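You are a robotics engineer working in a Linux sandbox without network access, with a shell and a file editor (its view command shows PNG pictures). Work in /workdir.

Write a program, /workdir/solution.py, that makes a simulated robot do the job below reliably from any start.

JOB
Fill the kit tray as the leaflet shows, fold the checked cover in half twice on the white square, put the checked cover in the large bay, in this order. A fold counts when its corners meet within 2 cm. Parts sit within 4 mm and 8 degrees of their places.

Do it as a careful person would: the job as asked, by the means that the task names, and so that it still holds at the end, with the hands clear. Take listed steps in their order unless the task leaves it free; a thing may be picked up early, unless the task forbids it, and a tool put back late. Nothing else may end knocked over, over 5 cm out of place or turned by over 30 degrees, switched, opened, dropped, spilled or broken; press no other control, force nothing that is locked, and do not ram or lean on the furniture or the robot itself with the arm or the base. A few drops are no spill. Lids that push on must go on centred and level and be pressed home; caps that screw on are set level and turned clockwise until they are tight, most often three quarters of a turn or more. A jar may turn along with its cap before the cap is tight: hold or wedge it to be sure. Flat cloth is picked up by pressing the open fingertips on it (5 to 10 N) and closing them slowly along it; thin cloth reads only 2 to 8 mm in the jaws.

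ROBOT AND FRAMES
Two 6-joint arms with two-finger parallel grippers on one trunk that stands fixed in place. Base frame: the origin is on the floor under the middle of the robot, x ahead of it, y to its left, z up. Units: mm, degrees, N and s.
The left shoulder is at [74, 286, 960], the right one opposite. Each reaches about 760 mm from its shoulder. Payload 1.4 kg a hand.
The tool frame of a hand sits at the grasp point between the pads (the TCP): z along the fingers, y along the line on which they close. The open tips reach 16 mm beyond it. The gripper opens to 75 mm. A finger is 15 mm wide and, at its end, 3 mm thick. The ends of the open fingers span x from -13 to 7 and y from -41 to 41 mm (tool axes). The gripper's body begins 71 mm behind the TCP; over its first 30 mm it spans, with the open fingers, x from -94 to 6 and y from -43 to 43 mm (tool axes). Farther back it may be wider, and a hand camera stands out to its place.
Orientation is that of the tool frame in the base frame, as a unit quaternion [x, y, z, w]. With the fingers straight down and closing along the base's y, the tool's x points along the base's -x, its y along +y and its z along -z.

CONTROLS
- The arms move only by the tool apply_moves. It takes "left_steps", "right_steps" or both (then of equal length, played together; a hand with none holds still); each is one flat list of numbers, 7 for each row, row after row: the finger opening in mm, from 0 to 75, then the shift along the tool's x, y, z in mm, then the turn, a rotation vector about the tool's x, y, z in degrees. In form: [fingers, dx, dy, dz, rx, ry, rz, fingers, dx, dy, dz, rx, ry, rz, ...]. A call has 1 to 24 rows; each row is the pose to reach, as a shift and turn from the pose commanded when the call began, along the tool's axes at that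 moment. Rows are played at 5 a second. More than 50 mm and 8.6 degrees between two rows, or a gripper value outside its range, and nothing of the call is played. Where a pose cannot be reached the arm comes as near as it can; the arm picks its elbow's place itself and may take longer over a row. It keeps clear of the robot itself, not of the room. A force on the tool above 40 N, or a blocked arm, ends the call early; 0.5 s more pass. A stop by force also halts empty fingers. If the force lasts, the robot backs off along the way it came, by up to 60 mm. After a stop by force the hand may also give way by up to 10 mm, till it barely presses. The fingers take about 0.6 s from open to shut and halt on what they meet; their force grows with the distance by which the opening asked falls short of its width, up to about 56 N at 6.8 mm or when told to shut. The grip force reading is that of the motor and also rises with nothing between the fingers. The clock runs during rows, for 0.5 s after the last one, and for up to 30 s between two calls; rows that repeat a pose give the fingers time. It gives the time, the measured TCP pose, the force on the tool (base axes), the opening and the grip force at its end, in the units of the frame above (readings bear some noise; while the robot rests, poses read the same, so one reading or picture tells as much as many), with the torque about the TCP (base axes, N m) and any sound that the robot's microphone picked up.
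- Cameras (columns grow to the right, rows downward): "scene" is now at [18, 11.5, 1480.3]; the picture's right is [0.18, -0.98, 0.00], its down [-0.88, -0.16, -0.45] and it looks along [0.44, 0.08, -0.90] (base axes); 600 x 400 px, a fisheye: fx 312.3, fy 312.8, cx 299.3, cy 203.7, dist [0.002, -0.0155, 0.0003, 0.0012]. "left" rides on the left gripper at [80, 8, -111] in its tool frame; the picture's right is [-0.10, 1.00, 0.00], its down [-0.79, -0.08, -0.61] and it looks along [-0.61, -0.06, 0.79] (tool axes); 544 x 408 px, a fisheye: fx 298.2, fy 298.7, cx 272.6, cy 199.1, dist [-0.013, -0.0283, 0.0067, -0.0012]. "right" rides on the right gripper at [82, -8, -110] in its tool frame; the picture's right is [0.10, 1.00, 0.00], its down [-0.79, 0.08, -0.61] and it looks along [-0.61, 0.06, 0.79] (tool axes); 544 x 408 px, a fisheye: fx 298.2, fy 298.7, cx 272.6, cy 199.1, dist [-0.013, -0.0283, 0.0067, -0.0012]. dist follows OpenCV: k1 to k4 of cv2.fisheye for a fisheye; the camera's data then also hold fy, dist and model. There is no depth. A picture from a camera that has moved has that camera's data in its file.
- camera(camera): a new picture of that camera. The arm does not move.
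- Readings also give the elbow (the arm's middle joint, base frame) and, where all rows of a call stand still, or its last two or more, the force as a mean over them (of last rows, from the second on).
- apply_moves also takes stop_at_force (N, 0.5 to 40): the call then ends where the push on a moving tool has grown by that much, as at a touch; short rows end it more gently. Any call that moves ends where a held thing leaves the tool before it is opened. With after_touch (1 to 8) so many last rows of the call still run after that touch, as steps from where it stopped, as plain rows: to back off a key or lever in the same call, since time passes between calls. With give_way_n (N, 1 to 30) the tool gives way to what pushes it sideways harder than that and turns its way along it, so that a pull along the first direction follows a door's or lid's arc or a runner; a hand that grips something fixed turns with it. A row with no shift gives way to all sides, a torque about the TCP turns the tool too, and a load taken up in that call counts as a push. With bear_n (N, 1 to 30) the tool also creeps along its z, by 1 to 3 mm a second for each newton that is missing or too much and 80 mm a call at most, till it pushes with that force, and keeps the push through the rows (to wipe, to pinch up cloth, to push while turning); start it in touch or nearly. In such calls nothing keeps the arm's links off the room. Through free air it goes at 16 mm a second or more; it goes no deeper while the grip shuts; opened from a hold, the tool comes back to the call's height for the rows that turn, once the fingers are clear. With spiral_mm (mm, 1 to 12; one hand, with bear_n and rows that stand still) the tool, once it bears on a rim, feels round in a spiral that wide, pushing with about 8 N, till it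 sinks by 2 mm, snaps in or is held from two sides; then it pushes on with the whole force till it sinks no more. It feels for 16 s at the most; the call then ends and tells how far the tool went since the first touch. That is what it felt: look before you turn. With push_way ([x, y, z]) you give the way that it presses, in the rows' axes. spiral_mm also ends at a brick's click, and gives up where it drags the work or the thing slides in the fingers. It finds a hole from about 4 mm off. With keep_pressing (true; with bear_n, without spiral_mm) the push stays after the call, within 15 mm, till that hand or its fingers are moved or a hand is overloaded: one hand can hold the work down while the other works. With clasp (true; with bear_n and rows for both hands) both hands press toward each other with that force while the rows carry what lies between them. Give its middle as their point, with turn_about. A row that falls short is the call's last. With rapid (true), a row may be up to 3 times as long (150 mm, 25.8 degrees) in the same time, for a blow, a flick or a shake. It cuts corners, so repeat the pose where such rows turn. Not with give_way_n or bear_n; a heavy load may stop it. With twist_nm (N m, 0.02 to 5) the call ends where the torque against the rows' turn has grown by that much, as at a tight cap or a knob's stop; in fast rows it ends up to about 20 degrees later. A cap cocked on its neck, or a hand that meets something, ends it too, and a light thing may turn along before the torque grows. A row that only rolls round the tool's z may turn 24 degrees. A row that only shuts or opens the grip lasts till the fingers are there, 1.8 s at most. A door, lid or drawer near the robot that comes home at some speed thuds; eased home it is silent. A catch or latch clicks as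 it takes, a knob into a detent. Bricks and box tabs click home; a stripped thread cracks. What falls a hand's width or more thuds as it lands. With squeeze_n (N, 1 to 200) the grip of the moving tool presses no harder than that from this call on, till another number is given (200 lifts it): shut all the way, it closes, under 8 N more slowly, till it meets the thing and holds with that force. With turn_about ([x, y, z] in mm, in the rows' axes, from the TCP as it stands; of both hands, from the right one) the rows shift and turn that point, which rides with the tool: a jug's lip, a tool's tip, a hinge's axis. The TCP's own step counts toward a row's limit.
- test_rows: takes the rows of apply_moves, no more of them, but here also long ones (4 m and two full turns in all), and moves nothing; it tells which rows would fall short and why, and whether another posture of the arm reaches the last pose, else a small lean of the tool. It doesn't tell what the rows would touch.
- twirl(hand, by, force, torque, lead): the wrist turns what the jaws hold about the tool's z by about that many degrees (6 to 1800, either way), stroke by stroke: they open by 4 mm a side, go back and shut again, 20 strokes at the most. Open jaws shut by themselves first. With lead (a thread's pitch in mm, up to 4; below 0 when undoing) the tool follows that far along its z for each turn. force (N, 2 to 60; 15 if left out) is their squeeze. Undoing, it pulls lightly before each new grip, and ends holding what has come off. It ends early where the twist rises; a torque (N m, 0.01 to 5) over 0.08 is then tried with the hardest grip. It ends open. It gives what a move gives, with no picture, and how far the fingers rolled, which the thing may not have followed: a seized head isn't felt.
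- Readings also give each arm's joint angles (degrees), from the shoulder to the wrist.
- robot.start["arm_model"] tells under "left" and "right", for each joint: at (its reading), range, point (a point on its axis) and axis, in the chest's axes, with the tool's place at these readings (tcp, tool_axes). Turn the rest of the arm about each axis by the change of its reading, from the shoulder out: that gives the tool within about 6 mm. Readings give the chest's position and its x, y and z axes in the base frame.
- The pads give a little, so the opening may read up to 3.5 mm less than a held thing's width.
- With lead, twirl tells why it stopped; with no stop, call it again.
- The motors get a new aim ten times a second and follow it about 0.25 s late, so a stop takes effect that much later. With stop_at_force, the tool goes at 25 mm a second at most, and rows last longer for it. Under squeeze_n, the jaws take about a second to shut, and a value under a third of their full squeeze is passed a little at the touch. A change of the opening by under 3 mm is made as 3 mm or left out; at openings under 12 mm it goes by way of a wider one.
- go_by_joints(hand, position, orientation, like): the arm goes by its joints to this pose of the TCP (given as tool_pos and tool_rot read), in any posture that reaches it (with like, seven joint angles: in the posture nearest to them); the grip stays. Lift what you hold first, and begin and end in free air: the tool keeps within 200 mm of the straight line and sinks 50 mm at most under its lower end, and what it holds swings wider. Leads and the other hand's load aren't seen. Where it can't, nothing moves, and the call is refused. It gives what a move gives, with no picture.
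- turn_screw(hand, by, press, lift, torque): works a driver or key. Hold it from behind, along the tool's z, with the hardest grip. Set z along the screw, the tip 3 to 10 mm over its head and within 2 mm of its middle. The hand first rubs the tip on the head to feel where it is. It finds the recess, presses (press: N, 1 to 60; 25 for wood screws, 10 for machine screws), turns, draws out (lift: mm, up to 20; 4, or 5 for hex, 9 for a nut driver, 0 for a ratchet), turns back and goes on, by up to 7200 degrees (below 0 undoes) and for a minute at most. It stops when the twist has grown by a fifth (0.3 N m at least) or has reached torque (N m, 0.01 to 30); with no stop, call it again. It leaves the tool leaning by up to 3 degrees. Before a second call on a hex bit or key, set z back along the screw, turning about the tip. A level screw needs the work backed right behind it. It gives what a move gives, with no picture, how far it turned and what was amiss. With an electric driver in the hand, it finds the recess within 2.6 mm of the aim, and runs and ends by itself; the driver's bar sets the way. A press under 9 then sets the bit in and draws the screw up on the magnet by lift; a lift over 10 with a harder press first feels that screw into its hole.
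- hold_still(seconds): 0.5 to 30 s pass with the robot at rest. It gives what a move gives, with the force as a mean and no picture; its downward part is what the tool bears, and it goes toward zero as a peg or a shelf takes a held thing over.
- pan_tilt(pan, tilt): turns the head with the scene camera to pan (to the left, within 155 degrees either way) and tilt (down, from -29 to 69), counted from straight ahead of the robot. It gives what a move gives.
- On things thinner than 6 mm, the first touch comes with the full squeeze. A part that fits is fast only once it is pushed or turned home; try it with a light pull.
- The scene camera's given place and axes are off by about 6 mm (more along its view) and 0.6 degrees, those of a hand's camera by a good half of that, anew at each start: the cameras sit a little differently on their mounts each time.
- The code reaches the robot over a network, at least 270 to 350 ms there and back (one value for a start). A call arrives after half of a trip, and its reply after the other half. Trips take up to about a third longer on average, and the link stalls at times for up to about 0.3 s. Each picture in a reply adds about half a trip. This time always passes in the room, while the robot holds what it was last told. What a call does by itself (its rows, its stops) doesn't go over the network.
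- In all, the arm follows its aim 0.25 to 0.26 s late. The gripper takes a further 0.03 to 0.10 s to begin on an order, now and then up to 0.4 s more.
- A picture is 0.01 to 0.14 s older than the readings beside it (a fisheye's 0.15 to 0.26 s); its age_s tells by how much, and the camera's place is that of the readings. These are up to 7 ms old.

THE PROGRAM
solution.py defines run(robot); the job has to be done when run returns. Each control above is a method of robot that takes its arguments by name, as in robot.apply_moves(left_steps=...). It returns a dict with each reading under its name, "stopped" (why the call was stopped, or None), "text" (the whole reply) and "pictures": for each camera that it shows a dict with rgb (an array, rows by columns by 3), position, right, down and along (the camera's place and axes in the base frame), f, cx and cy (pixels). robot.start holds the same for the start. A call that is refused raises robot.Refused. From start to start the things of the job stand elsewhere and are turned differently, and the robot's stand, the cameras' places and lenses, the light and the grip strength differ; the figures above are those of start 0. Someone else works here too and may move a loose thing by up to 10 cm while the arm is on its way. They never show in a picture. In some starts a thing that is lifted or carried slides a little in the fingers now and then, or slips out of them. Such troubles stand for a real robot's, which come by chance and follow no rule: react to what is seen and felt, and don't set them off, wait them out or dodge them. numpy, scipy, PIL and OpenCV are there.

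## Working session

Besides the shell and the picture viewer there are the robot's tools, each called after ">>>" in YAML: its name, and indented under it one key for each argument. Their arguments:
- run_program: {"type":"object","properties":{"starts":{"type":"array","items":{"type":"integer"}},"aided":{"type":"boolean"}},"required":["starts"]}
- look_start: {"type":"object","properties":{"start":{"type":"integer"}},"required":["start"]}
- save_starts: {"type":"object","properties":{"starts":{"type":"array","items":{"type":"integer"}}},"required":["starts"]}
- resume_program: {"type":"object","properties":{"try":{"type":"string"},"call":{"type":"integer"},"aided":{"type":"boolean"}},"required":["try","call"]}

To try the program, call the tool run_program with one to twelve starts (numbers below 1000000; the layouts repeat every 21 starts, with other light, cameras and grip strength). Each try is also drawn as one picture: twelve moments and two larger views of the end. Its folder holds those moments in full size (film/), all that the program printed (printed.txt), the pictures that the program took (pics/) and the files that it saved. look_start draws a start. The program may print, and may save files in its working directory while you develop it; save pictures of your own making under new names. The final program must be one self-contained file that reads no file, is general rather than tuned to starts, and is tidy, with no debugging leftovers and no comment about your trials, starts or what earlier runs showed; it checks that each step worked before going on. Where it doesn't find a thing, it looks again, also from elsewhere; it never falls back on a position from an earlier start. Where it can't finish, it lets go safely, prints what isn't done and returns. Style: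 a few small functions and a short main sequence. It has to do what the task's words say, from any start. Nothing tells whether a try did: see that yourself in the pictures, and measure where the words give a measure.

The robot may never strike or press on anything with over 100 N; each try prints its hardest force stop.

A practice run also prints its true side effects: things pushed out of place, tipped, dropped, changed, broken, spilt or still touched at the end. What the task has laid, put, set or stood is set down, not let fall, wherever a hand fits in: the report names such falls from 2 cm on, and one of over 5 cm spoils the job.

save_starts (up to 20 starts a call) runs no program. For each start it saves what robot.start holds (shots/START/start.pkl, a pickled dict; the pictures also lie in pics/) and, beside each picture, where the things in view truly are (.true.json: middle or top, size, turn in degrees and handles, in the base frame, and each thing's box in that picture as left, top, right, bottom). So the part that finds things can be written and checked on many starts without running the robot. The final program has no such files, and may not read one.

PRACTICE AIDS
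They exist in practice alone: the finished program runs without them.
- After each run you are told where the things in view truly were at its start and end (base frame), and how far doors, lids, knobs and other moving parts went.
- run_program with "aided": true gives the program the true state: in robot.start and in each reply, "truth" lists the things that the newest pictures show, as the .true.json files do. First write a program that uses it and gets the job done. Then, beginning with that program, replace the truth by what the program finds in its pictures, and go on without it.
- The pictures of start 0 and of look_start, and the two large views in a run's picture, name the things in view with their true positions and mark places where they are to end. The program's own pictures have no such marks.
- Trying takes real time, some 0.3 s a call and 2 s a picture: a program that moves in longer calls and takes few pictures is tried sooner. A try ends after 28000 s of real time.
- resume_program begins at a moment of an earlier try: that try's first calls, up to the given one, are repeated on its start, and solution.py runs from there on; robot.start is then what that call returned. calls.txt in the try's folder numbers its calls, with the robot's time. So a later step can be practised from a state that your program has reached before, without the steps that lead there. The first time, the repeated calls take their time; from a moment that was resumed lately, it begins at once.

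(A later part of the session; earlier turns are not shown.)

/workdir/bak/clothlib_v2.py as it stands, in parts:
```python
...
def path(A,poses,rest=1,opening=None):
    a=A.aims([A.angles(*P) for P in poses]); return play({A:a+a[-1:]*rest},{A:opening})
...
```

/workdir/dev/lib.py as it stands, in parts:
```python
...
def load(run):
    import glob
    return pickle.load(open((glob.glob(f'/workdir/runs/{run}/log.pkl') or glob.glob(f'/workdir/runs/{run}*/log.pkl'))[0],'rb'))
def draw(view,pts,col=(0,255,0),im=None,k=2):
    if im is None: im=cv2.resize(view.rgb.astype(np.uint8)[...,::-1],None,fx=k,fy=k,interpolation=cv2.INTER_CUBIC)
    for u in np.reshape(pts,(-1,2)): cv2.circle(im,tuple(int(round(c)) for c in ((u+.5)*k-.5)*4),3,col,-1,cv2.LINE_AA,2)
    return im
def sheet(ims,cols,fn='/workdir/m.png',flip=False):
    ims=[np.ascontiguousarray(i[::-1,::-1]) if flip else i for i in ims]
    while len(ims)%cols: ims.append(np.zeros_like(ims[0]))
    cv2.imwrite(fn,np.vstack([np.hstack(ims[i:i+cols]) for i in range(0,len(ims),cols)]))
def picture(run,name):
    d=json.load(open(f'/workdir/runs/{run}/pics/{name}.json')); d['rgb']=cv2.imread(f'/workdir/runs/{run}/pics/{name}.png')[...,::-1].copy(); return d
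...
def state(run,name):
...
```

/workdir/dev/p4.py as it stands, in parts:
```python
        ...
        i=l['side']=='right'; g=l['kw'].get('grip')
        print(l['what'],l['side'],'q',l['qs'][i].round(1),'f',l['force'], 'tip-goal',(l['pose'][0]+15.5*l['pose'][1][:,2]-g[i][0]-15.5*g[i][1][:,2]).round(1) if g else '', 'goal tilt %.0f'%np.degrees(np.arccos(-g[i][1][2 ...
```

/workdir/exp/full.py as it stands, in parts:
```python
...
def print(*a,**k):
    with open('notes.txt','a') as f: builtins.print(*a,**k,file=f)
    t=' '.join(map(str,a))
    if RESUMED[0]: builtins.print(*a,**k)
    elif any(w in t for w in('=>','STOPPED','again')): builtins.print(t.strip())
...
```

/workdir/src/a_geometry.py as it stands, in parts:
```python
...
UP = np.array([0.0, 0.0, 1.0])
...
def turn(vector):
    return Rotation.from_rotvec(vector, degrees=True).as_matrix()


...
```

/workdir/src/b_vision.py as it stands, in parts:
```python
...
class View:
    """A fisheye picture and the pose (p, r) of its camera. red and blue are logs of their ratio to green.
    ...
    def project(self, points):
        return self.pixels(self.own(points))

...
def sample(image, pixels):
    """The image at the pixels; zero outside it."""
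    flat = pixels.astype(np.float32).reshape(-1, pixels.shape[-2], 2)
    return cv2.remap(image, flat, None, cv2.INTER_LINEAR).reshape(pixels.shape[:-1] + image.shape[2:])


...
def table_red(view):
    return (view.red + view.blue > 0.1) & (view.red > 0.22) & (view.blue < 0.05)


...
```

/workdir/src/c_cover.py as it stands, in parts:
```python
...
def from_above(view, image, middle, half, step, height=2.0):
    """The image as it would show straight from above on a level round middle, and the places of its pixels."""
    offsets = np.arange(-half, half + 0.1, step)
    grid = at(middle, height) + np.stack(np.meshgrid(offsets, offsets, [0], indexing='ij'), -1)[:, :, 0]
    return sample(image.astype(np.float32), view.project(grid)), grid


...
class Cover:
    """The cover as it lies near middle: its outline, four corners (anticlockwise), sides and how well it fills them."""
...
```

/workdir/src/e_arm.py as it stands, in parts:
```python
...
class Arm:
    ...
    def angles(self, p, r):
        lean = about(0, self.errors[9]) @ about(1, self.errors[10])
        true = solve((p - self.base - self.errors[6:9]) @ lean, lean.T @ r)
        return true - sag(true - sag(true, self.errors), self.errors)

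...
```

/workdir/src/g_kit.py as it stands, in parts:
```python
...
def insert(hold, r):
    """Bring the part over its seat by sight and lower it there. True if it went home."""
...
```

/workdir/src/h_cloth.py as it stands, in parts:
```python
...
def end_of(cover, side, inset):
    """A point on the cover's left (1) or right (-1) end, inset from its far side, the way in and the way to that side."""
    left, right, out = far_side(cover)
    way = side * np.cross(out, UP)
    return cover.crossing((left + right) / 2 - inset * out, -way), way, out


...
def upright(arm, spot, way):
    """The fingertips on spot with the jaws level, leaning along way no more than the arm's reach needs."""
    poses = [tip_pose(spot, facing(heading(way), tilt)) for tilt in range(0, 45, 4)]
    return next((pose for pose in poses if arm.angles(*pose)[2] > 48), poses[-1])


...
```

```bash
cd /workdir; ls runs/161_start44/pics | tail -40 | paste -sd' '; tail -5 runs/161_start44/calls.txt; cat runs/161_start44/pics/$(ls runs/161_start44/pics | grep left.json | tail -1); cat dev/lib.py; grep -v "apply_moves$\|camera$" runs/161_start4[27]/calls.txt runs/161_start5[23]/calls.txt | head -40
```

```text
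489_scene.json 489_scene.png 492_scene.json 492_scene.png 508_left.json 508_left.png 510_scene.json 510_scene.png 515_scene.json 515_scene.png 516_scene.json 516_scene.png 518_scene.json 518_scene.png 528_right.json 528_right.png 534_scene.json 534_scene.png 536_scene.json 536_scene.png 546_right.json 546_right.png 548_right.json 548_right.png 554_scene.json 554_scene.png 556_scene.json 556_scene.png 565_right.json 565_right.png 567_right.json 567_right.png 573_scene.json 573_scene.png 575_scene.json 575_scene.png 585_right.json 585_right.png 587_right.json 587_right.png
538 1279.1 s apply_moves
539 1281.7 s apply_moves
540 1286.3 s apply_moves
541 1292.2 s apply_moves
542 1293.9 s apply_moves
{"position": [225.3, 478.8, 812.0], "right": [0.0432, 0.5216, -0.8521], "down": [0.5175, 0.7179, 0.4656], "along": [0.8546, -0.461, -0.239], "f": 298.2, "cx": 272.6, "cy": 199.1, "fy": 298.7, "dist": [-0.013, -0.0283, 0.0067, -0.0012], "model": "fisheye", "age_s": 0.202}import glob,pickle,sys,time,json
for _f in sorted(glob.glob('/workdir/src/[a-y]_*.py')): exec(compile(open(_f).read(),_f,'exec'))
np.set_printoptions(precision=2,suppress=True,linewidth=200)
def NOTE(*a,**k): pass
def load(run):
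    import glob
    return pickle.load(open((glob.glob(f'/workdir/runs/{run}/log.pkl') or glob.glob(f'/workdir/runs/{run}*/log.pkl'))[0],'rb'))
def draw(view,pts,col=(0,255,0),im=None,k=2):
    if im is None: im=cv2.resize(view.rgb.astype(np.uint8)[...,::-1],None,fx=k,fy=k,interpolation=cv2.INTER_CUBIC)
    for u in np.reshape(pts,(-1,2)): cv2.circle(im,tuple(int(round(c)) for c in ((u+.5)*k-.5)*4),3,col,-1,cv2.LINE_AA,2)
    return im
def sheet(ims,cols,fn='/workdir/m.png',flip=False):
    ims=[np.ascontiguousarray(i[::-1,::-1]) if flip else i for i in ims]
    while len(ims)%cols: ims.append(np.zeros_like(ims[0]))
    cv2.imwrite(fn,np.vstack([np.hstack(ims[i:i+cols]) for i in range(0,len(ims),cols)]))
def picture(run,name):
    d=json.load(open(f'/workdir/runs/{run}/pics/{name}.json')); d['rgb']=cv2.imread(f'/workdir/runs/{run}/pics/{name}.png')[...,::-1].copy(); return d
class FakeRobot:
    def __init__(s): s.start=pickle.load(open('/workdir/shots/0/start.pkl','rb'))
class FakePart:
    def __init__(s,xy,r,h): s.a=(*xy,*xy,r,h)
    def post(s): return s.a
def fake(s,filled=True):
    from layouts import layout
    Ly=layout(s); rb=FakeRobot(); b=Bench(rb)
    b.square=np.array([*[t for t in Ly if t['name']=='white square'][0]['top'][:2],0.]); b.tray=b.square+[-60,-365,0]
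    lf=[t for t in Ly if t['name']=='leaflet']; b.leaflet=np.array([*lf[0]['centre'][:2],lf[0]['yaw']+90]) if lf else b.square+[330,-90,0]
    if filled: 
        for p in b.parts: p.foot=b.seat(p)
    arms=[Arm(rb,x,b) for x in('left','right')]
    for A in arms: A.errors=A.errors*0
    return b,arms,np.array([t for t in Ly if t['name']=='checked cover'][0]['own_corners']),Ly
def state(run,name):
    S=pickle.load(open(f'/workdir/runs/{run}/state_{name}.pkl','rb')); rb=FakeRobot()
    b=Bench(rb); b.__dict__.update(S['bench']); b.parts=kit()
    for p,v in zip(b.parts,S['parts']): p.foot,p.up,p.lettering=v
    for p,v in zip(b.parts,S['seated']): p.seated=v
    for d in S['arms']:
        A=Arm.__new__(Arm); A.__dict__.update(d); A.robot,A.bench=rb,b; b.arms.append(A)
    return b
runs/161_start42/calls.txt:1 0.9 s go_by_joints
runs/161_start42/calls.txt:2 1.9 s go_by_joints
runs/161_start42/calls.txt:6 16.1 s pan_tilt
runs/161_start42/calls.txt:7 17.9 s hold_still
runs/161_start42/calls.txt:204 446.9 s go_by_joints
runs/161_start42/calls.txt:390 975.8 s go_by_joints
runs/161_start42/calls.txt:533 1274.7 s go_by_joints
runs/161_start42/calls.txt:561 1338.0 s go_by_joints
runs/161_start47/calls.txt:1 0.9 s go_by_joints
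runs/161_start47/calls.txt:2 2.0 s go_by_joints
runs/161_start47/calls.txt:6 14.0 s pan_tilt
runs/161_start47/calls.txt:7 15.9 s hold_still
runs/161_start47/calls.txt:236 528.2 s go_by_joints
runs/161_start47/calls.txt:437 994.2 s go_by_joints
runs/161_start52/calls.txt:1 0.9 s go_by_joints
runs/161_start52/calls.txt:2 2.0 s go_by_joints
runs/161_start52/calls.txt:6 12.8 s pan_tilt
runs/161_start52/calls.txt:7 14.6 s hold_still
runs/161_start52/calls.txt:268 577.1 s go_by_joints
runs/161_start53/calls.txt:1 1.0 s go_by_joints
runs/161_start53/calls.txt:2 2.0 s go_by_joints
runs/161_start53/calls.txt:5 14.2 s pan_tilt
runs/161_start53/calls.txt:6 16.1 s hold_still
runs/161_start53/calls.txt:256 551.9 s go_by_joints
runs/161_start53/calls.txt:323 700.0 s go_by_joints
runs/161_start53/calls.txt:677 1523.6 s go_by_joints
runs/161_start53/calls.txt:785 1806.3 s go_by_joints
runs/161_start53/calls.txt:799 1851.4 s go_by_joints
runs/161_start53/calls.txt:803 1857.7 s go_by_joints
```

```bash
cd /workdir; cat > dev/up.py <<'E'
"hand pictures of the cloth phase of unaided runs: dev/up.py run side starts.."
import sys,os; sys.path.insert(0,'dev')
from lib import *
run,side=sys.argv[1:3]; ims=[]
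for s in sys.argv[3:]:
    d=f'{run}_start{s}'
    for f in sorted(glob.glob(f'runs/{d}/pics/*_{side}.json')):
        n=os.path.basename(f)[:-5]; p=picture(d,n)
        if abs(p['right'][2])<.6 or p['position'][1]<-50: continue
        im=cv2.resize(np.ascontiguousarray(p['rgb'][::-1,::-1,::-1][90:,150:420]),(243,286),interpolation=cv2.INTER_AREA); cv2.putText(im,s+' '+n[:3],(3,14),0,.5,(0,255,255),2); ims.append(im)
sheet(ims,8)
E
python3 dev/up.py 161 right 44 47 50 53 59 61 43 52 62; cp m.png m1.png; python3 dev/up.py 161 left 42 44 47 50 59 43 52 53 61 62
```

```text
(no output)
```

View /workdir/m1.png

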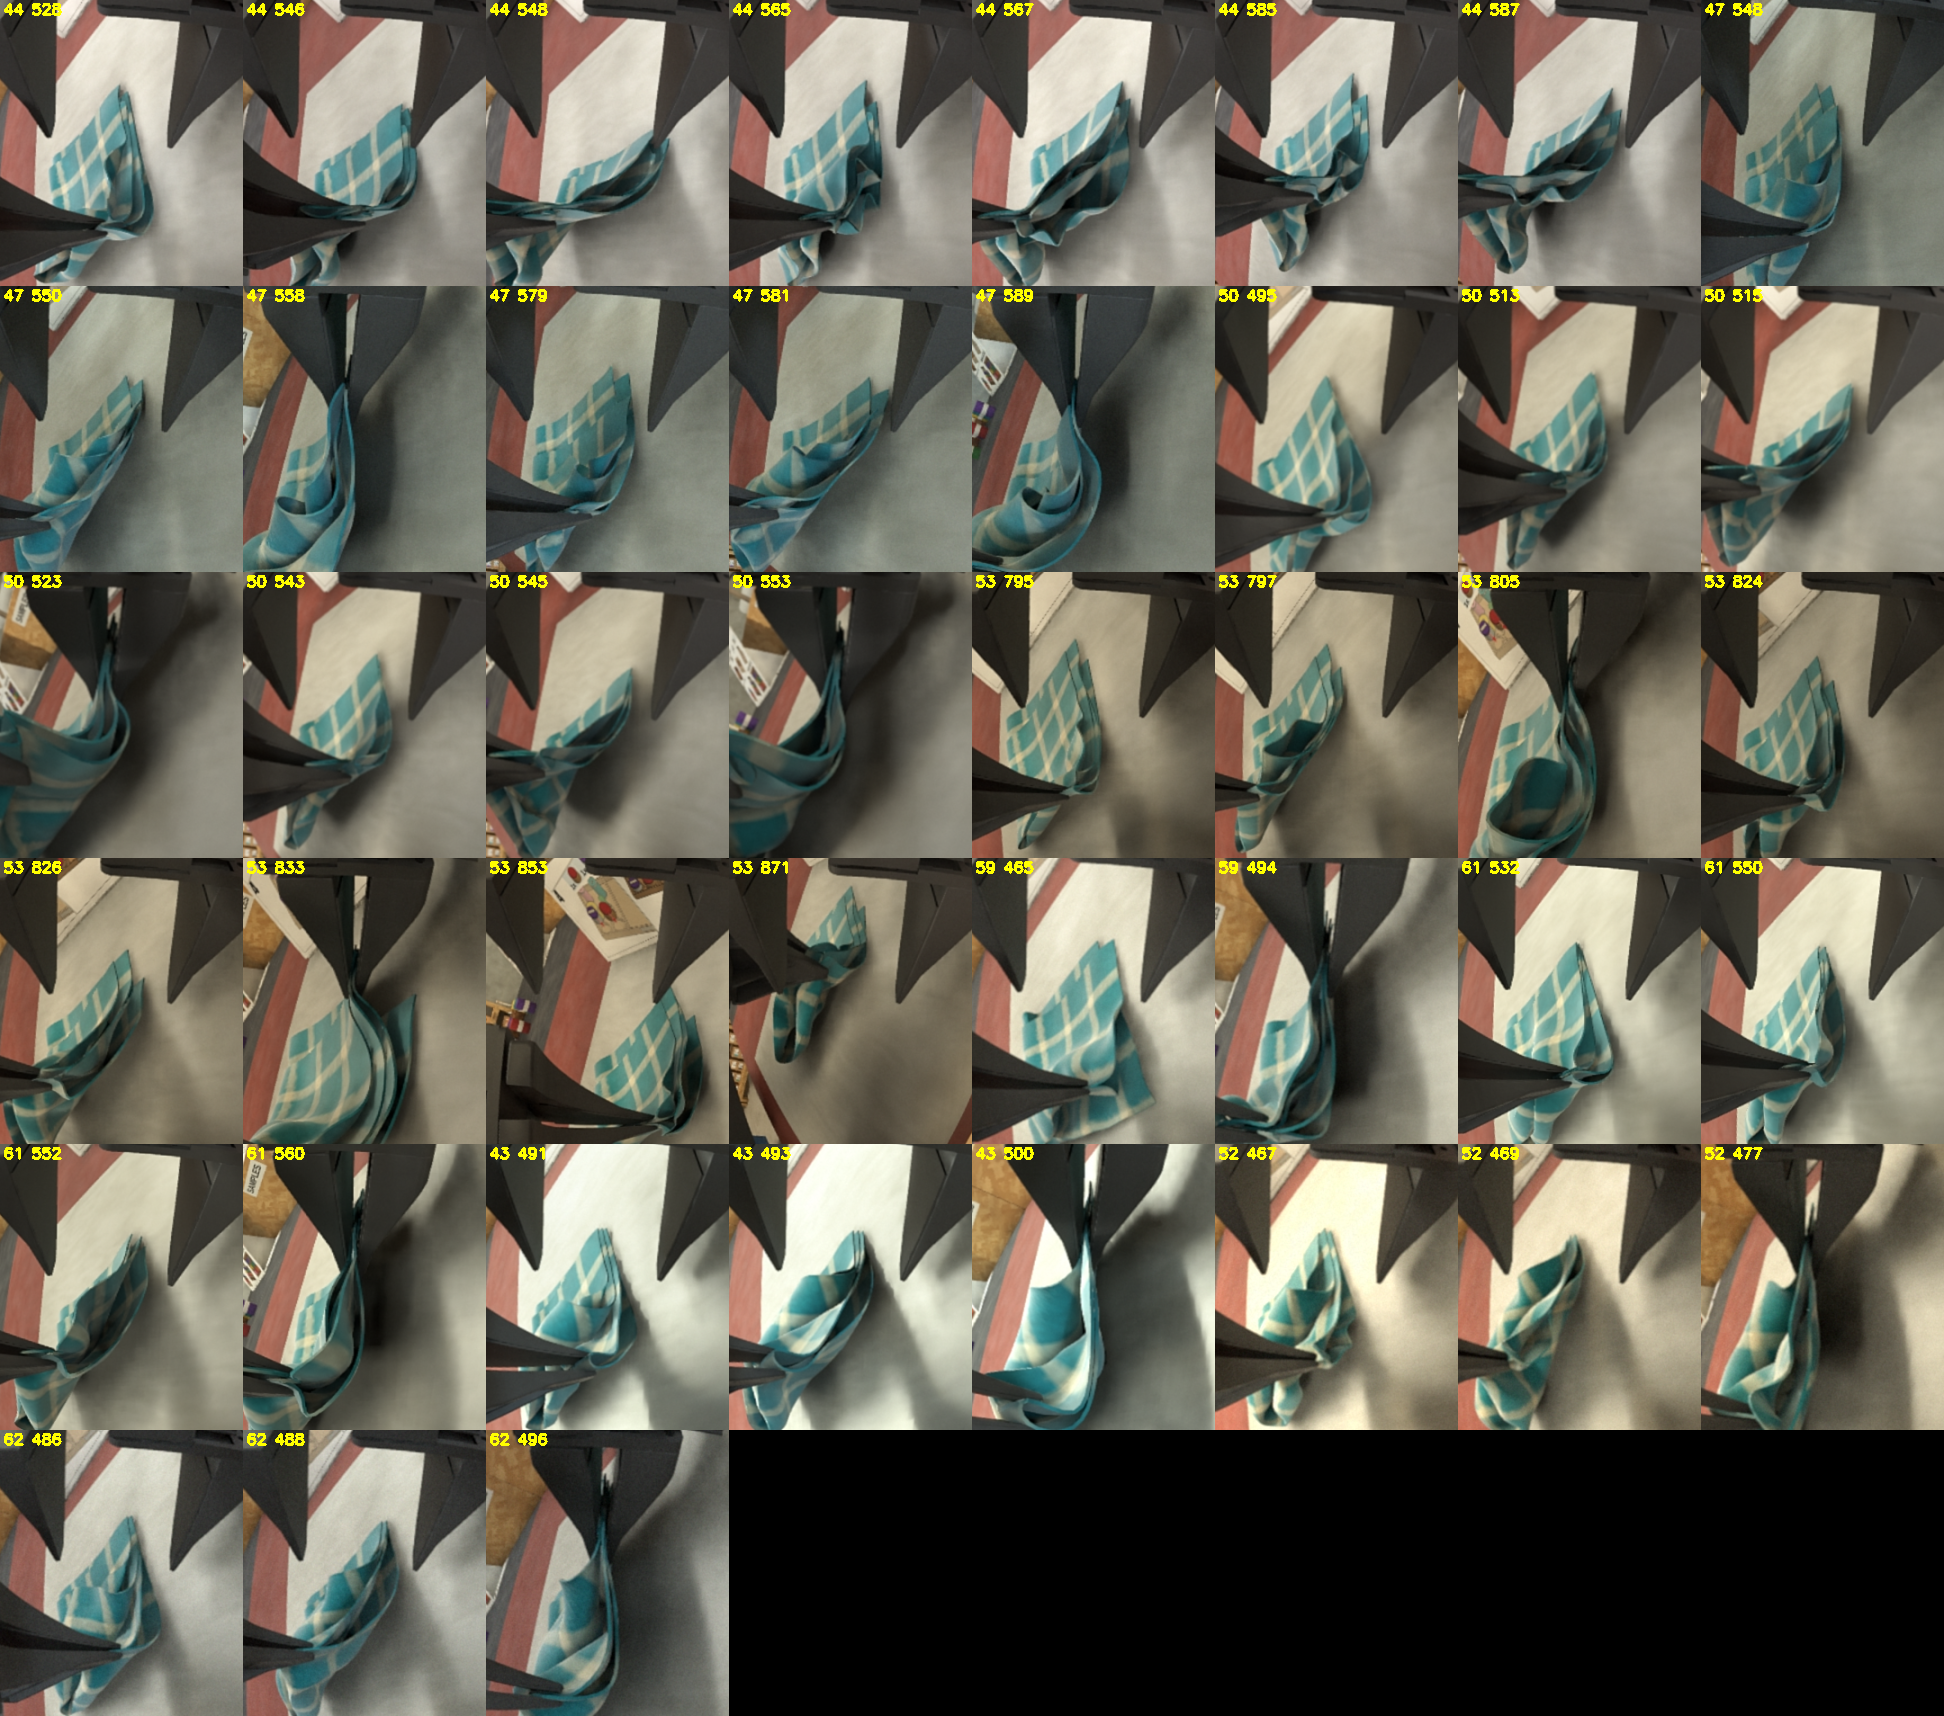

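View /workdir/m.png

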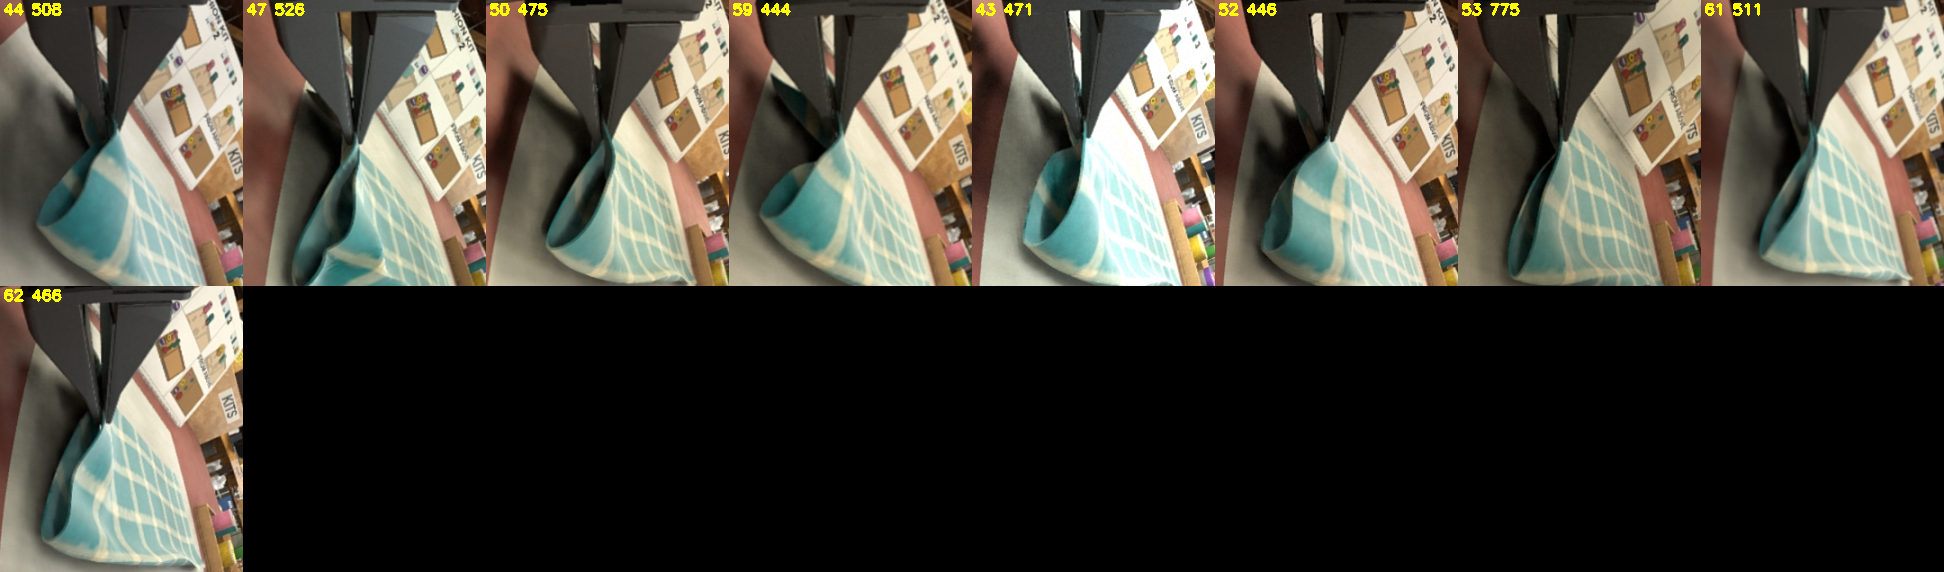

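```bash
cd /workdir; sed -n 1,48p src/b_vision.py; sed -n 78,97p src/b_vision.py; cat > /tmp/t.py <<'E'
import sys,os; sys.path.insert(0,'dev')
from lib import *
ims=[]
for s,n in ((47,558),(47,589),(50,523),(50,553),(53,805),(53,833),(59,494),(61,560),(43,500),(52,477),(62,496),(59,465)):
    p=picture(f'161_start{s}',f'{n}_right'); v=View(p)
    ref=np.median(v.red[table_red(v)])-.39
    x=v.red[::-1,::-1][90:,150:420]
    im=np.zeros(x.shape+(3,),np.uint8)+80; im[x<-.08]=(255,0,0); im[x<-.12]=(0,255,0); im[x<-.18]=(0,255,255); im[x<-.25]=(0,0,255);im[x>.1]=0
    cv2.putText(im,'%d %d ref %.2f %.2f'%(s,n,ref,np.median(x[150:250,190:250])),(3,14),0,.5,(255,255,255),1); ims.append(im)
sheet(ims,6)
E
python3 /tmp/t.py
```

```text
# ---------------------------------------------------------------- pictures

class View:
    """A fisheye picture and the pose (p, r) of its camera. red and blue are logs of their ratio to green.

    clear marks the pixels that neither the picture's border nor the camera's own gripper spoils."""

    def __init__(self, picture):
        self.rgb = np.asarray(picture['rgb'], np.float32)
        self.p = np.array(picture['position'], float)
        self.r = Rotation.from_matrix(np.array([picture[k] for k in ('right', 'down', 'along')]).T).as_matrix()
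        self.focal = np.array([picture['f'], picture['fy']])
        self.centre = np.array([picture['cx'], picture['cy']])
        self.dist = np.array(picture['dist'])
        self.soft = cv2.GaussianBlur(self.rgb, (0, 0), 0.7)
        red, green, blue = np.moveaxis(np.log(self.soft + 6), 2, 0)
        self.red, self.blue, self.light = red - green, blue - green, self.soft.max(2)
        self.clear = np.pad(np.ones(np.subtract(green.shape, 6), bool), 3)

    def stretch(self, angle):
        s, k = angle * angle, self.dist
        return 1 + s * (k[0] + s * (k[1] + s * (k[2] + s * k[3])))

    def pixels(self, points):
        """Where points in the camera's own axes show."""
        off = np.hypot(points[..., 0], points[..., 1]) + 1e-9
        angle = np.minimum(np.arctan2(off, points[..., 2]), 1.4)
        return points[..., :2] * (angle * self.stretch(angle) / off)[..., None] * self.focal + self.centre

    def own(self, points):
        return (np.asarray(points, float) - self.p) @ self.r

    def project(self, points):
        return self.pixels(self.own(points))

    def rays(self, pixels):
        m = (np.asarray(pixels, float) - self.centre) / self.focal
        angle = off = norm(m) + 1e-9
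        for _ in range(6):
            angle = off / self.stretch(angle)
        return np.concatenate([m * (np.sin(angle) / off)[..., None], np.cos(angle)[..., None]], -1) @ self.r.T

    def on_level(self, pixels, height):
        rays = self.rays(pixels)
        return self.p + rays * ((TABLE + height - self.p[2]) / rays[..., 2])[..., None]


def unhidden(view):
    return view.clear & ~grow(dark(view), 3)


def wood(view):
    return (view.red + view.blue < 0.08) & (view.red - view.blue > 0.33) & (view.red > 0) & (view.light > 50)


def table_red(view):
    return (view.red + view.blue > 0.1) & (view.red > 0.22) & (view.blue < 0.05)


def white(view):
    return (view.soft.min(2) > 0.7 * view.light) & (view.light > 115)


def teal(view):
    return (view.red < -0.28) & (abs(view.blue) < 0.3) & (view.light > 40)
```

View /workdir/m.png

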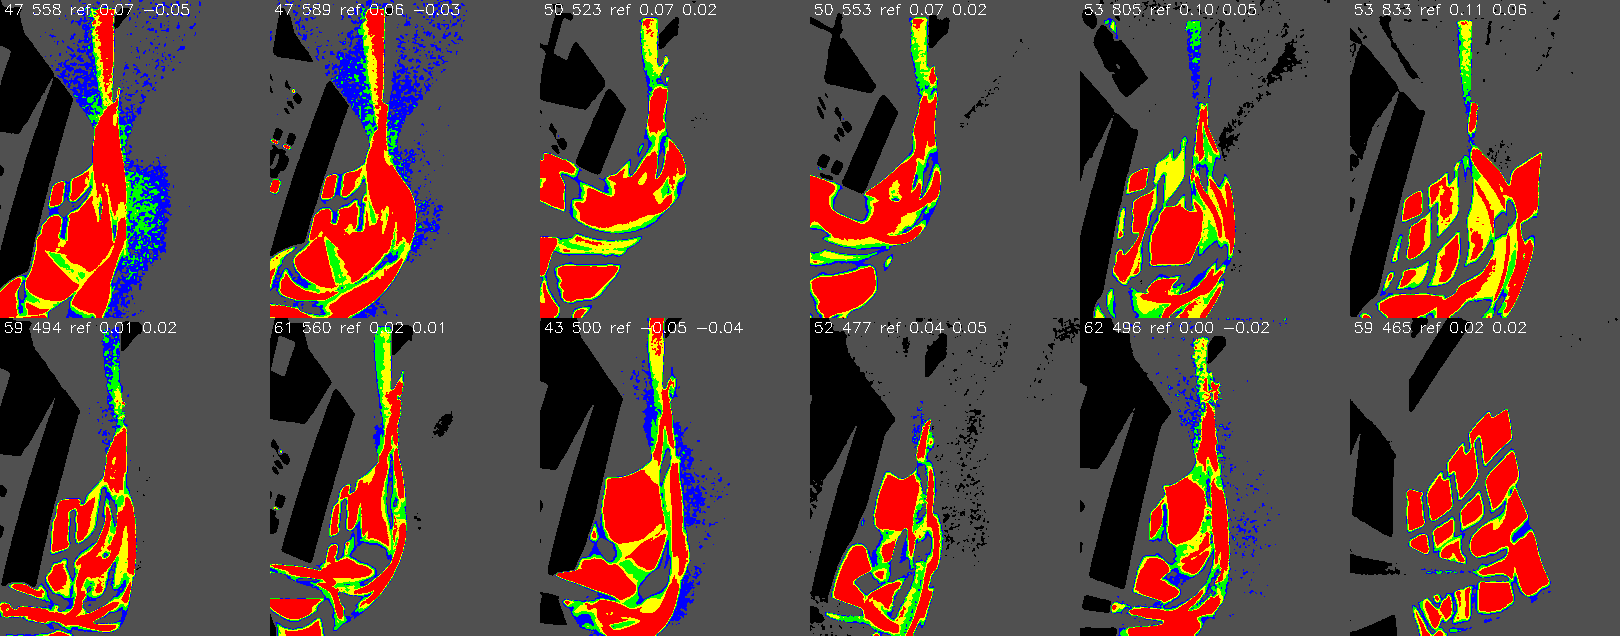

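```bash
cd /workdir; cat > /tmp/t.py <<'E'
import sys,os; sys.path.insert(0,'dev')
from lib import *
L=load('160_start24'); l=[l for l in L if l.get('what')=='held3'][0]; cp,cr=l['campose']; p,r=l['pose']
k=[l for l in L if l.get('what')=='peek3'][0]['kw']; print(k['way'],k['out'],k['grip'],p+15.5*r[:,2])
ims=[]
def spots(A,B): return (k['grip']+np.outer(A,k['way'])+np.outer(B,k['out'])[:,None]).reshape(-1,3)
old=spots(range(-12,9,5),range(-17,9,5)); new=spots(range(-22,-1,4),range(-14,11,4))
for s,n in ((47,558),(47,589),(50,523),(50,553),(53,805),(53,833),(59,494),(61,560),(43,500),(52,477),(62,496)):
    v=View(picture(f'161_start{s}',f'{n}_right')); v.p,v.r=cp,cr
    im=draw(v,v.project(new),(0,255,255),draw(v,v.project(old),k=1),k=1); im=np.ascontiguousarray(im[::-1,::-1][130:380,200:420])
    im=cv2.resize(im,None,fx=1.5,fy=1.5); cv2.putText(im,'%d %d %.2f %.2f'%(s,n,*[(sample(v.red,v.project(x[None]))<-.21).mean() for x in(old,new)]),(3,14),0,.5,(255,255,255),1); ims.append(im)
sheet(ims,6)
E
python3 /tmp/t.py; sed -n 775,803p runs/161_start53/calls.txt | paste -sd' '
```

```text
[-0.03  1.   -0.  ] [ 1.    0.03 -0.  ] [397.69 233.63 740.  ] [396.77 233.86 757.91]
775 1781.8 s apply_moves 776 1783.8 s apply_moves 777 1786.7 s apply_moves 778 1789.4 s apply_moves 779 1790.6 s apply_moves 780 1791.0 s camera 781 1794.5 s apply_moves 782 1796.7 s apply_moves 783 1799.4 s apply_moves 784 1805.2 s apply_moves 785 1806.3 s go_by_joints 786 1812.2 s apply_moves 787 1815.2 s apply_moves 788 1815.6 s camera 789 1821.8 s apply_moves 790 1822.2 s camera 791 1824.5 s apply_moves 792 1825.9 s apply_moves 793 1828.0 s apply_moves 794 1836.6 s apply_moves 795 1838.7 s apply_moves 796 1844.8 s apply_moves 797 1849.3 s apply_moves 798 1850.3 s apply_moves 799 1851.4 s go_by_joints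 800 1851.8 s camera 801 1854.2 s apply_moves 802 1856.7 s apply_moves 803 1857.7 s go_by_joints
```

View /workdir/m.png

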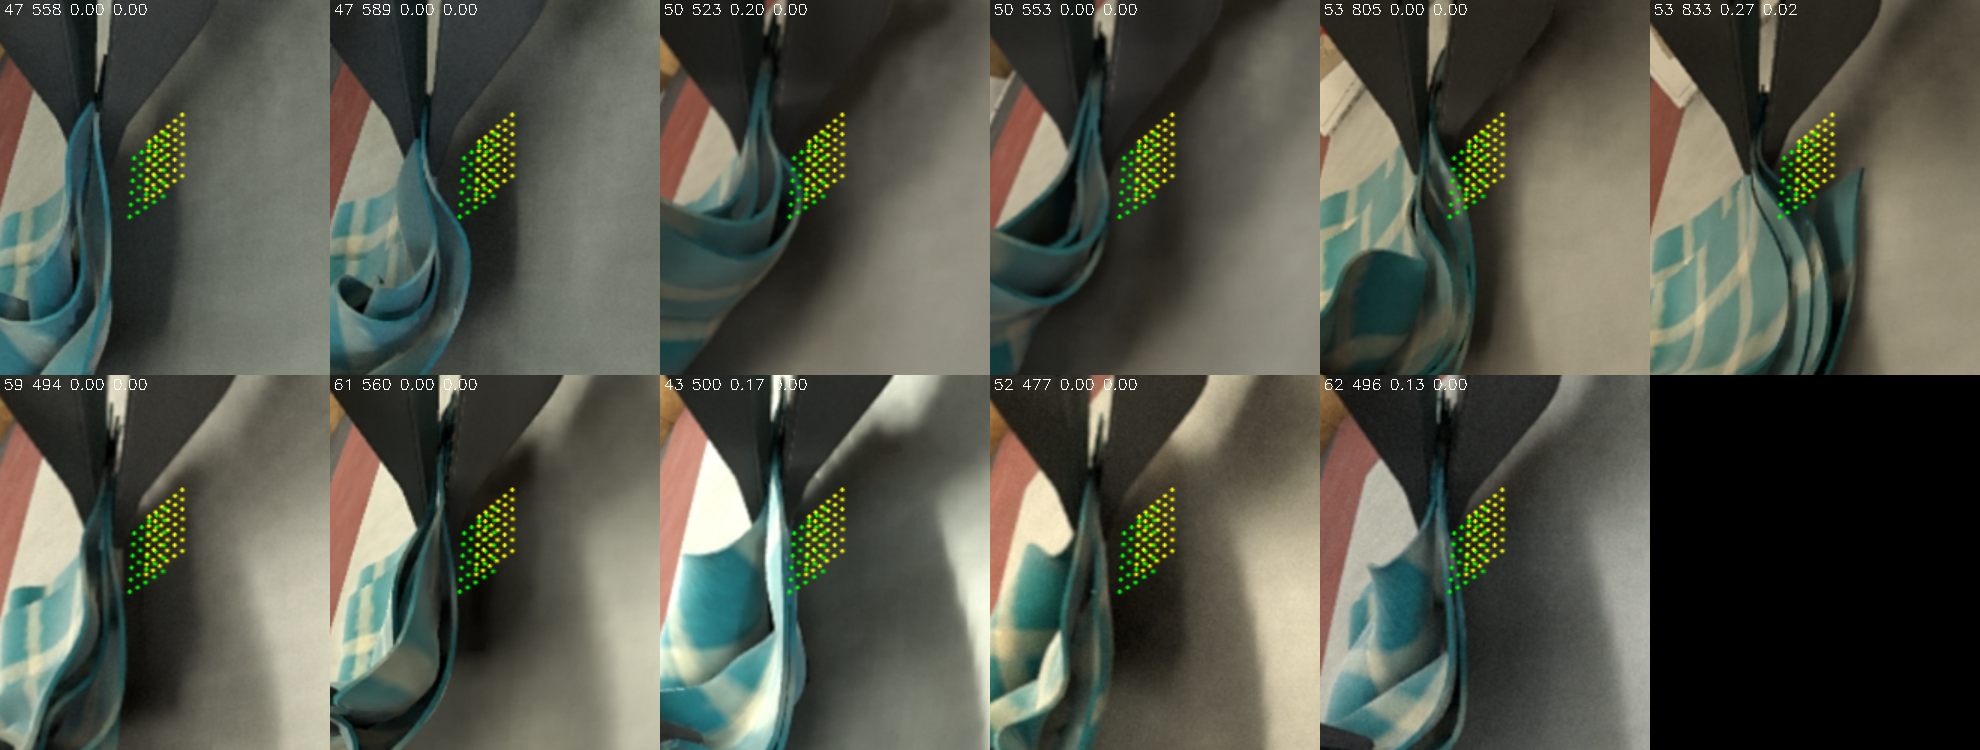

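```bash
cd /workdir; cat > /tmp/t.py <<'E'
import sys,os; sys.path.insert(0,'dev')
from lib import *
ims=[]
for d in sorted(glob.glob('runs/158_*')):
    rn=d[5:]; L=load(rn); b=state(rn,'ready')
    for i,l in enumerate(L):
        if l.get('what')=='tent2':
            c=[x for x in L[:i] if x.get('what')=='cover'][-1]; v=View(c['pic']); v.p,v.r=v.p+b.head_error[:3],turn(b.head_error[3:])@v.r
            m,way,out=end_of(Cover(v,b.square),1,62); s=[x for x in L[i:] if x.get('what')=='shut2'][0]
            A=b.arms[0]; p,r=upright(A,m+18*way+2*UP,way); q=A.angles(p,r)
            hv=View(l['pic']); hv.p,hv.r=l['campose']; mouth=l['kw']['mouth']
            im=from_above(hv,hv.rgb,mouth,70,.5,0)[0][...,::-1].astype(np.uint8); im=np.ascontiguousarray(im[:,70:250].transpose(1,0,2))
            cv2.putText(im,'%s w%.1f a%.0f'%(rn[-2:],s['width'],(mouth-m)@out),(3,14),0,.5,(0,0,255),2); ims.append(im)
            print(rn,'w',s['width'],'aside %.1f'%((mouth-m)@out),'q',q.round(),'tilt %.0f'%np.degrees(np.arccos(-r[2,2])),m.round())
sheet(ims,6)
E
python3 /tmp/t.py
```

```text
158_start24 w 2.7 aside -12.1 q [ 10.  28. 126.  25.  -2. -92.] tilt 0 [362. 415. 740.]
158_start25 w 2.3 aside -12.7 q [  17.   32.  120.   28.    1. -101.] tilt 0 [379. 469. 740.]
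158_start26 w 2.5 aside -11.0 q [-10.  29. 125.  26.  -4. -85.] tilt 0 [371. 304. 740.]
158_start27 w 1.6 aside -10.9 q [  0.  27. 128.  24.  -0. -87.] tilt 0 [365. 347. 740.]
158_start27 w 1.8 aside -10.6 q [ -0.  25. 131.  23.  -0. -84.] tilt 0 [351. 345. 740.]
158_start27 w 2.4 aside -10.3 q [ -1.  24. 132.  22.  -0. -81.] tilt 0 [344. 343. 740.]
158_start28 w 2.5 aside -11.5 q [  3.  30. 123.  28.   0. -90.] tilt 0 [367. 377. 740.]
158_start31 w 2.9 aside -10.7 q [  7.  29. 124.  28.   4. -97.] tilt 0 [367. 416. 740.]
158_start33 w 2.6 aside -13.8 q [  19.   31.  120.   25.   -0. -104.] tilt 0 [369. 470. 740.]
158_start34 w 0.0 aside -13.5 q [ -6.  30. 124.  25.  -3. -85.] tilt 0 [386. 329. 740.]
158_start34 w 1.6 aside -14.5 q [ -8.  27. 128.  23.  -3. -79.] tilt 0 [366. 317. 740.]
158_start34 w 2.9 aside -12.3 q [ -9.  27. 129.  22.  -3. -75.] tilt 0 [356. 313. 740.]
158_start35 w 1.6 aside -10.8 q [   9.   31.  122.   28.   -1. -101.] tilt 0 [369. 415. 740.]
158_start35 w 2.0 aside -9.9 q [  9.  30. 124.  27.  -1. -99.] tilt 0 [358. 414. 740.]
158_start35 w 3.2 aside -11.5 q [ 10.  29. 125.  26.  -1. -97.] tilt 0 [351. 416. 740.]
158_start36 w 2.7 aside -9.6 q [  4.  27. 128.  23.   0. -91.] tilt 0 [365. 387. 740.]
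158_start37 w 2.5 aside -12.0 q [ -1.  27. 128.  24.   0. -88.] tilt 0 [368. 370. 740.]
158_start39 w 3.0 aside -9.9 q [  0.  27. 129.  25.  -0. -87.] tilt 0 [362. 356. 740.]
```

View /workdir/m.png

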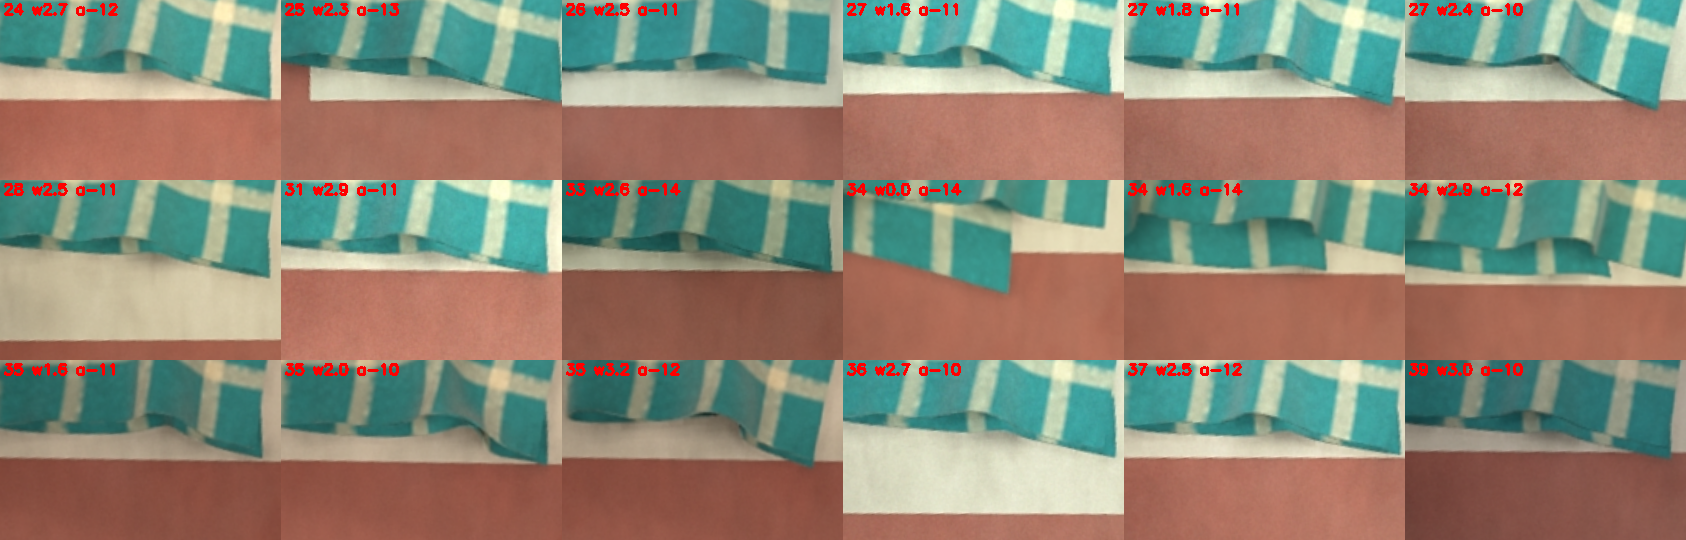

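```bash
cd /workdir; cat > dev/seq.py <<'E'
"pictures of a run by number range: dev/seq.py run_start from to [cols] ..."
import sys,os; sys.path.insert(0,'dev')
from lib import *
ims=[]
for a in sys.argv[2:]:
    d,lo,hi=a.split(':')
    for f in sorted(glob.glob(f'runs/{d}/pics/*.json')):
        n=os.path.basename(f)[:-5]
        if not int(lo)<=int(n.split('_')[0])<=int(hi): continue
        p=picture(d,n); im=p['rgb'][60:330,180:520,::-1] if 'scene' in n else p['rgb'][::-1,::-1,::-1][28:,52:492]
        im=cv2.resize(np.ascontiguousarray(im),(280,240),interpolation=cv2.INTER_AREA); cv2.putText(im,d[-2:]+' '+n,(3,14),0,.5,(0,255,255),2); ims.append(im)
sheet(ims,int(sys.argv[1]))
E
for s in 52 47; do ls runs/161_start$s/pics | grep png | sed 's/.png//' | awk -F_ '$1>220 && $1<330' | paste -sd' '; done; sed -n 255,275p runs/161_start52/calls.txt | paste -sd' '; python3 dev/seq.py 7 161_start52:255:300
```

```text
224_right 233_right 236_right 239_right 243_scene 246_right 256_right 258_right 260_right 263_right 273_right 275_right 278_right 281_scene 283_right 285_right 292_right 298_right 302_right 306_right 311_scene 313_right 319_right 324_right 328_right
225_right 231_right 233_right 235_right 237_right 246_right 248_right 252_right 255_scene 257_right 265_right 270_right 272_right 274_right 278_right 286_scene 288_right 293_right 296_right 298_right 301_right 303_right 305_right 312_right 314_right 318_right 321_scene 324_right 326_right
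255 552.2 s apply_moves 256 554.4 s apply_moves 257 556.5 s apply_moves 258 558.0 s apply_moves 259 558.3 s camera 260 561.4 s apply_moves 261 564.9 s apply_moves 262 566.7 s apply_moves 263 566.9 s camera 264 570.3 s apply_moves 265 572.5 s apply_moves 266 575.5 s apply_moves 267 575.7 s camera 268 577.1 s go_by_joints 269 583.0 s apply_moves 270 587.4 s apply_moves 271 587.7 s camera 272 594.0 s apply_moves 273 594.3 s camera 274 596.8 s apply_moves 275 599.0 s apply_moves
```

View /workdir/m.png

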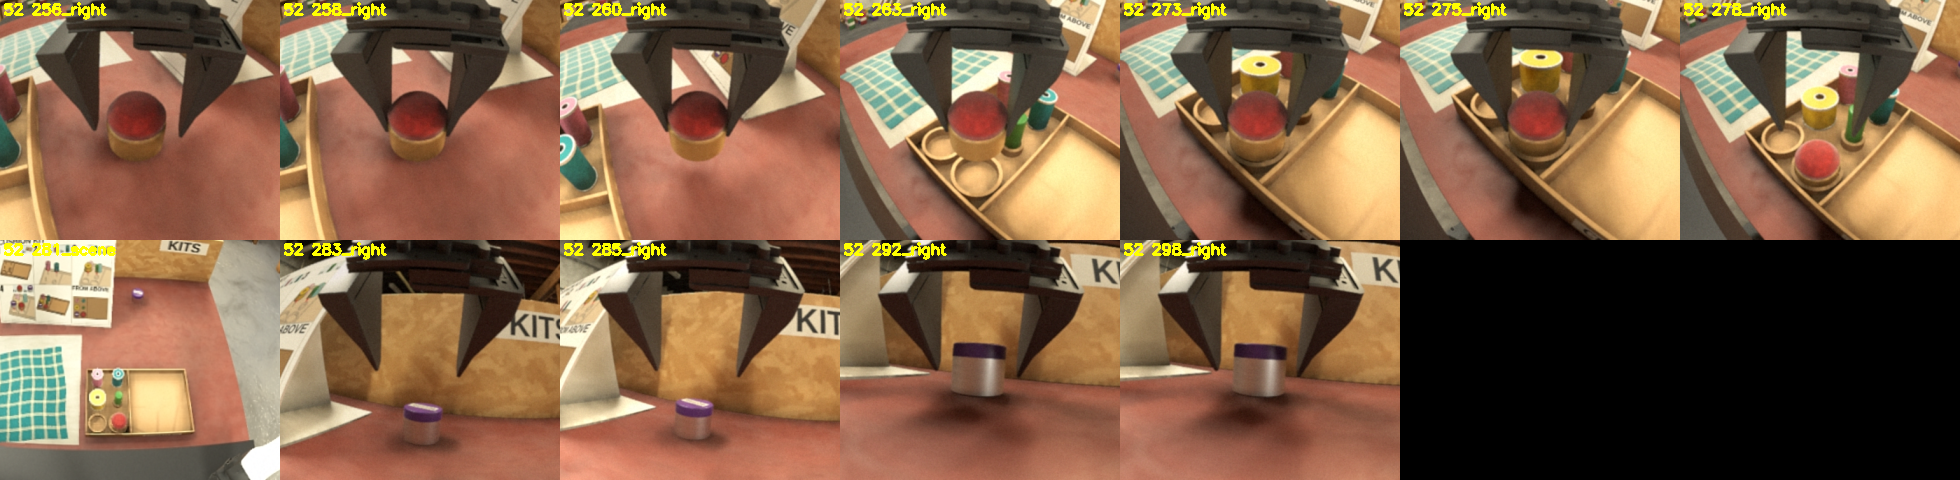

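```bash
cd /workdir; cat > dev/map.py <<'E'
import sys,glob,os
d=sys.argv[1]; calls=[l.split() for l in open(f'runs/{d}/calls.txt')]
cams=[int(c[0]) for c in calls if c[3]=='camera']; pics=sorted({os.path.basename(f)[:-4] for f in glob.glob(f'runs/{d}/pics/*.png')},key=lambda n:int(n.split('_')[0]))
pics=[p for p in pics if not p.startswith('000')]
print(d,len(cams),len(pics),[(c[0],[p for k,p in zip(cams,pics) if k<int(c[0])][-1:]) for c in calls[3:] if c[3]=='go_by_joints'], pics[-1])
E
for s in 42 47 52 53 51 60; do python3 dev/map.py 161_start$s; done
```

```text
161_start42 197 197 [('204', ['238_right']), ('390', ['434_right']), ('533', ['582_right']), ('561', ['610_right'])] 818_scene
161_start47 136 136 [('236', ['274_right']), ('437', ['454_left'])] 602_scene
161_start52 117 117 [('268', ['306_right'])] 489_scene
161_start53 208 208 [('256', ['290_right']), ('323', ['362_right']), ('677', ['720_left']), ('785', ['833_right']), ('799', ['843_scene']), ('803', ['853_right'])] 871_right
161_start51 67 67 [('153', ['183_right'])] 254_right
161_start60 70 70 [] 245_right
```

```bash
cd /workdir; python3 dev/seq.py 7 161_start52:302:328 161_start47:265:293 161_start42:225:245 161_start42:420:440 161_start53:278:296 161_start53:350:366 161_start51:165:200 161_start60:232:245
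```

```text
(no output)
```

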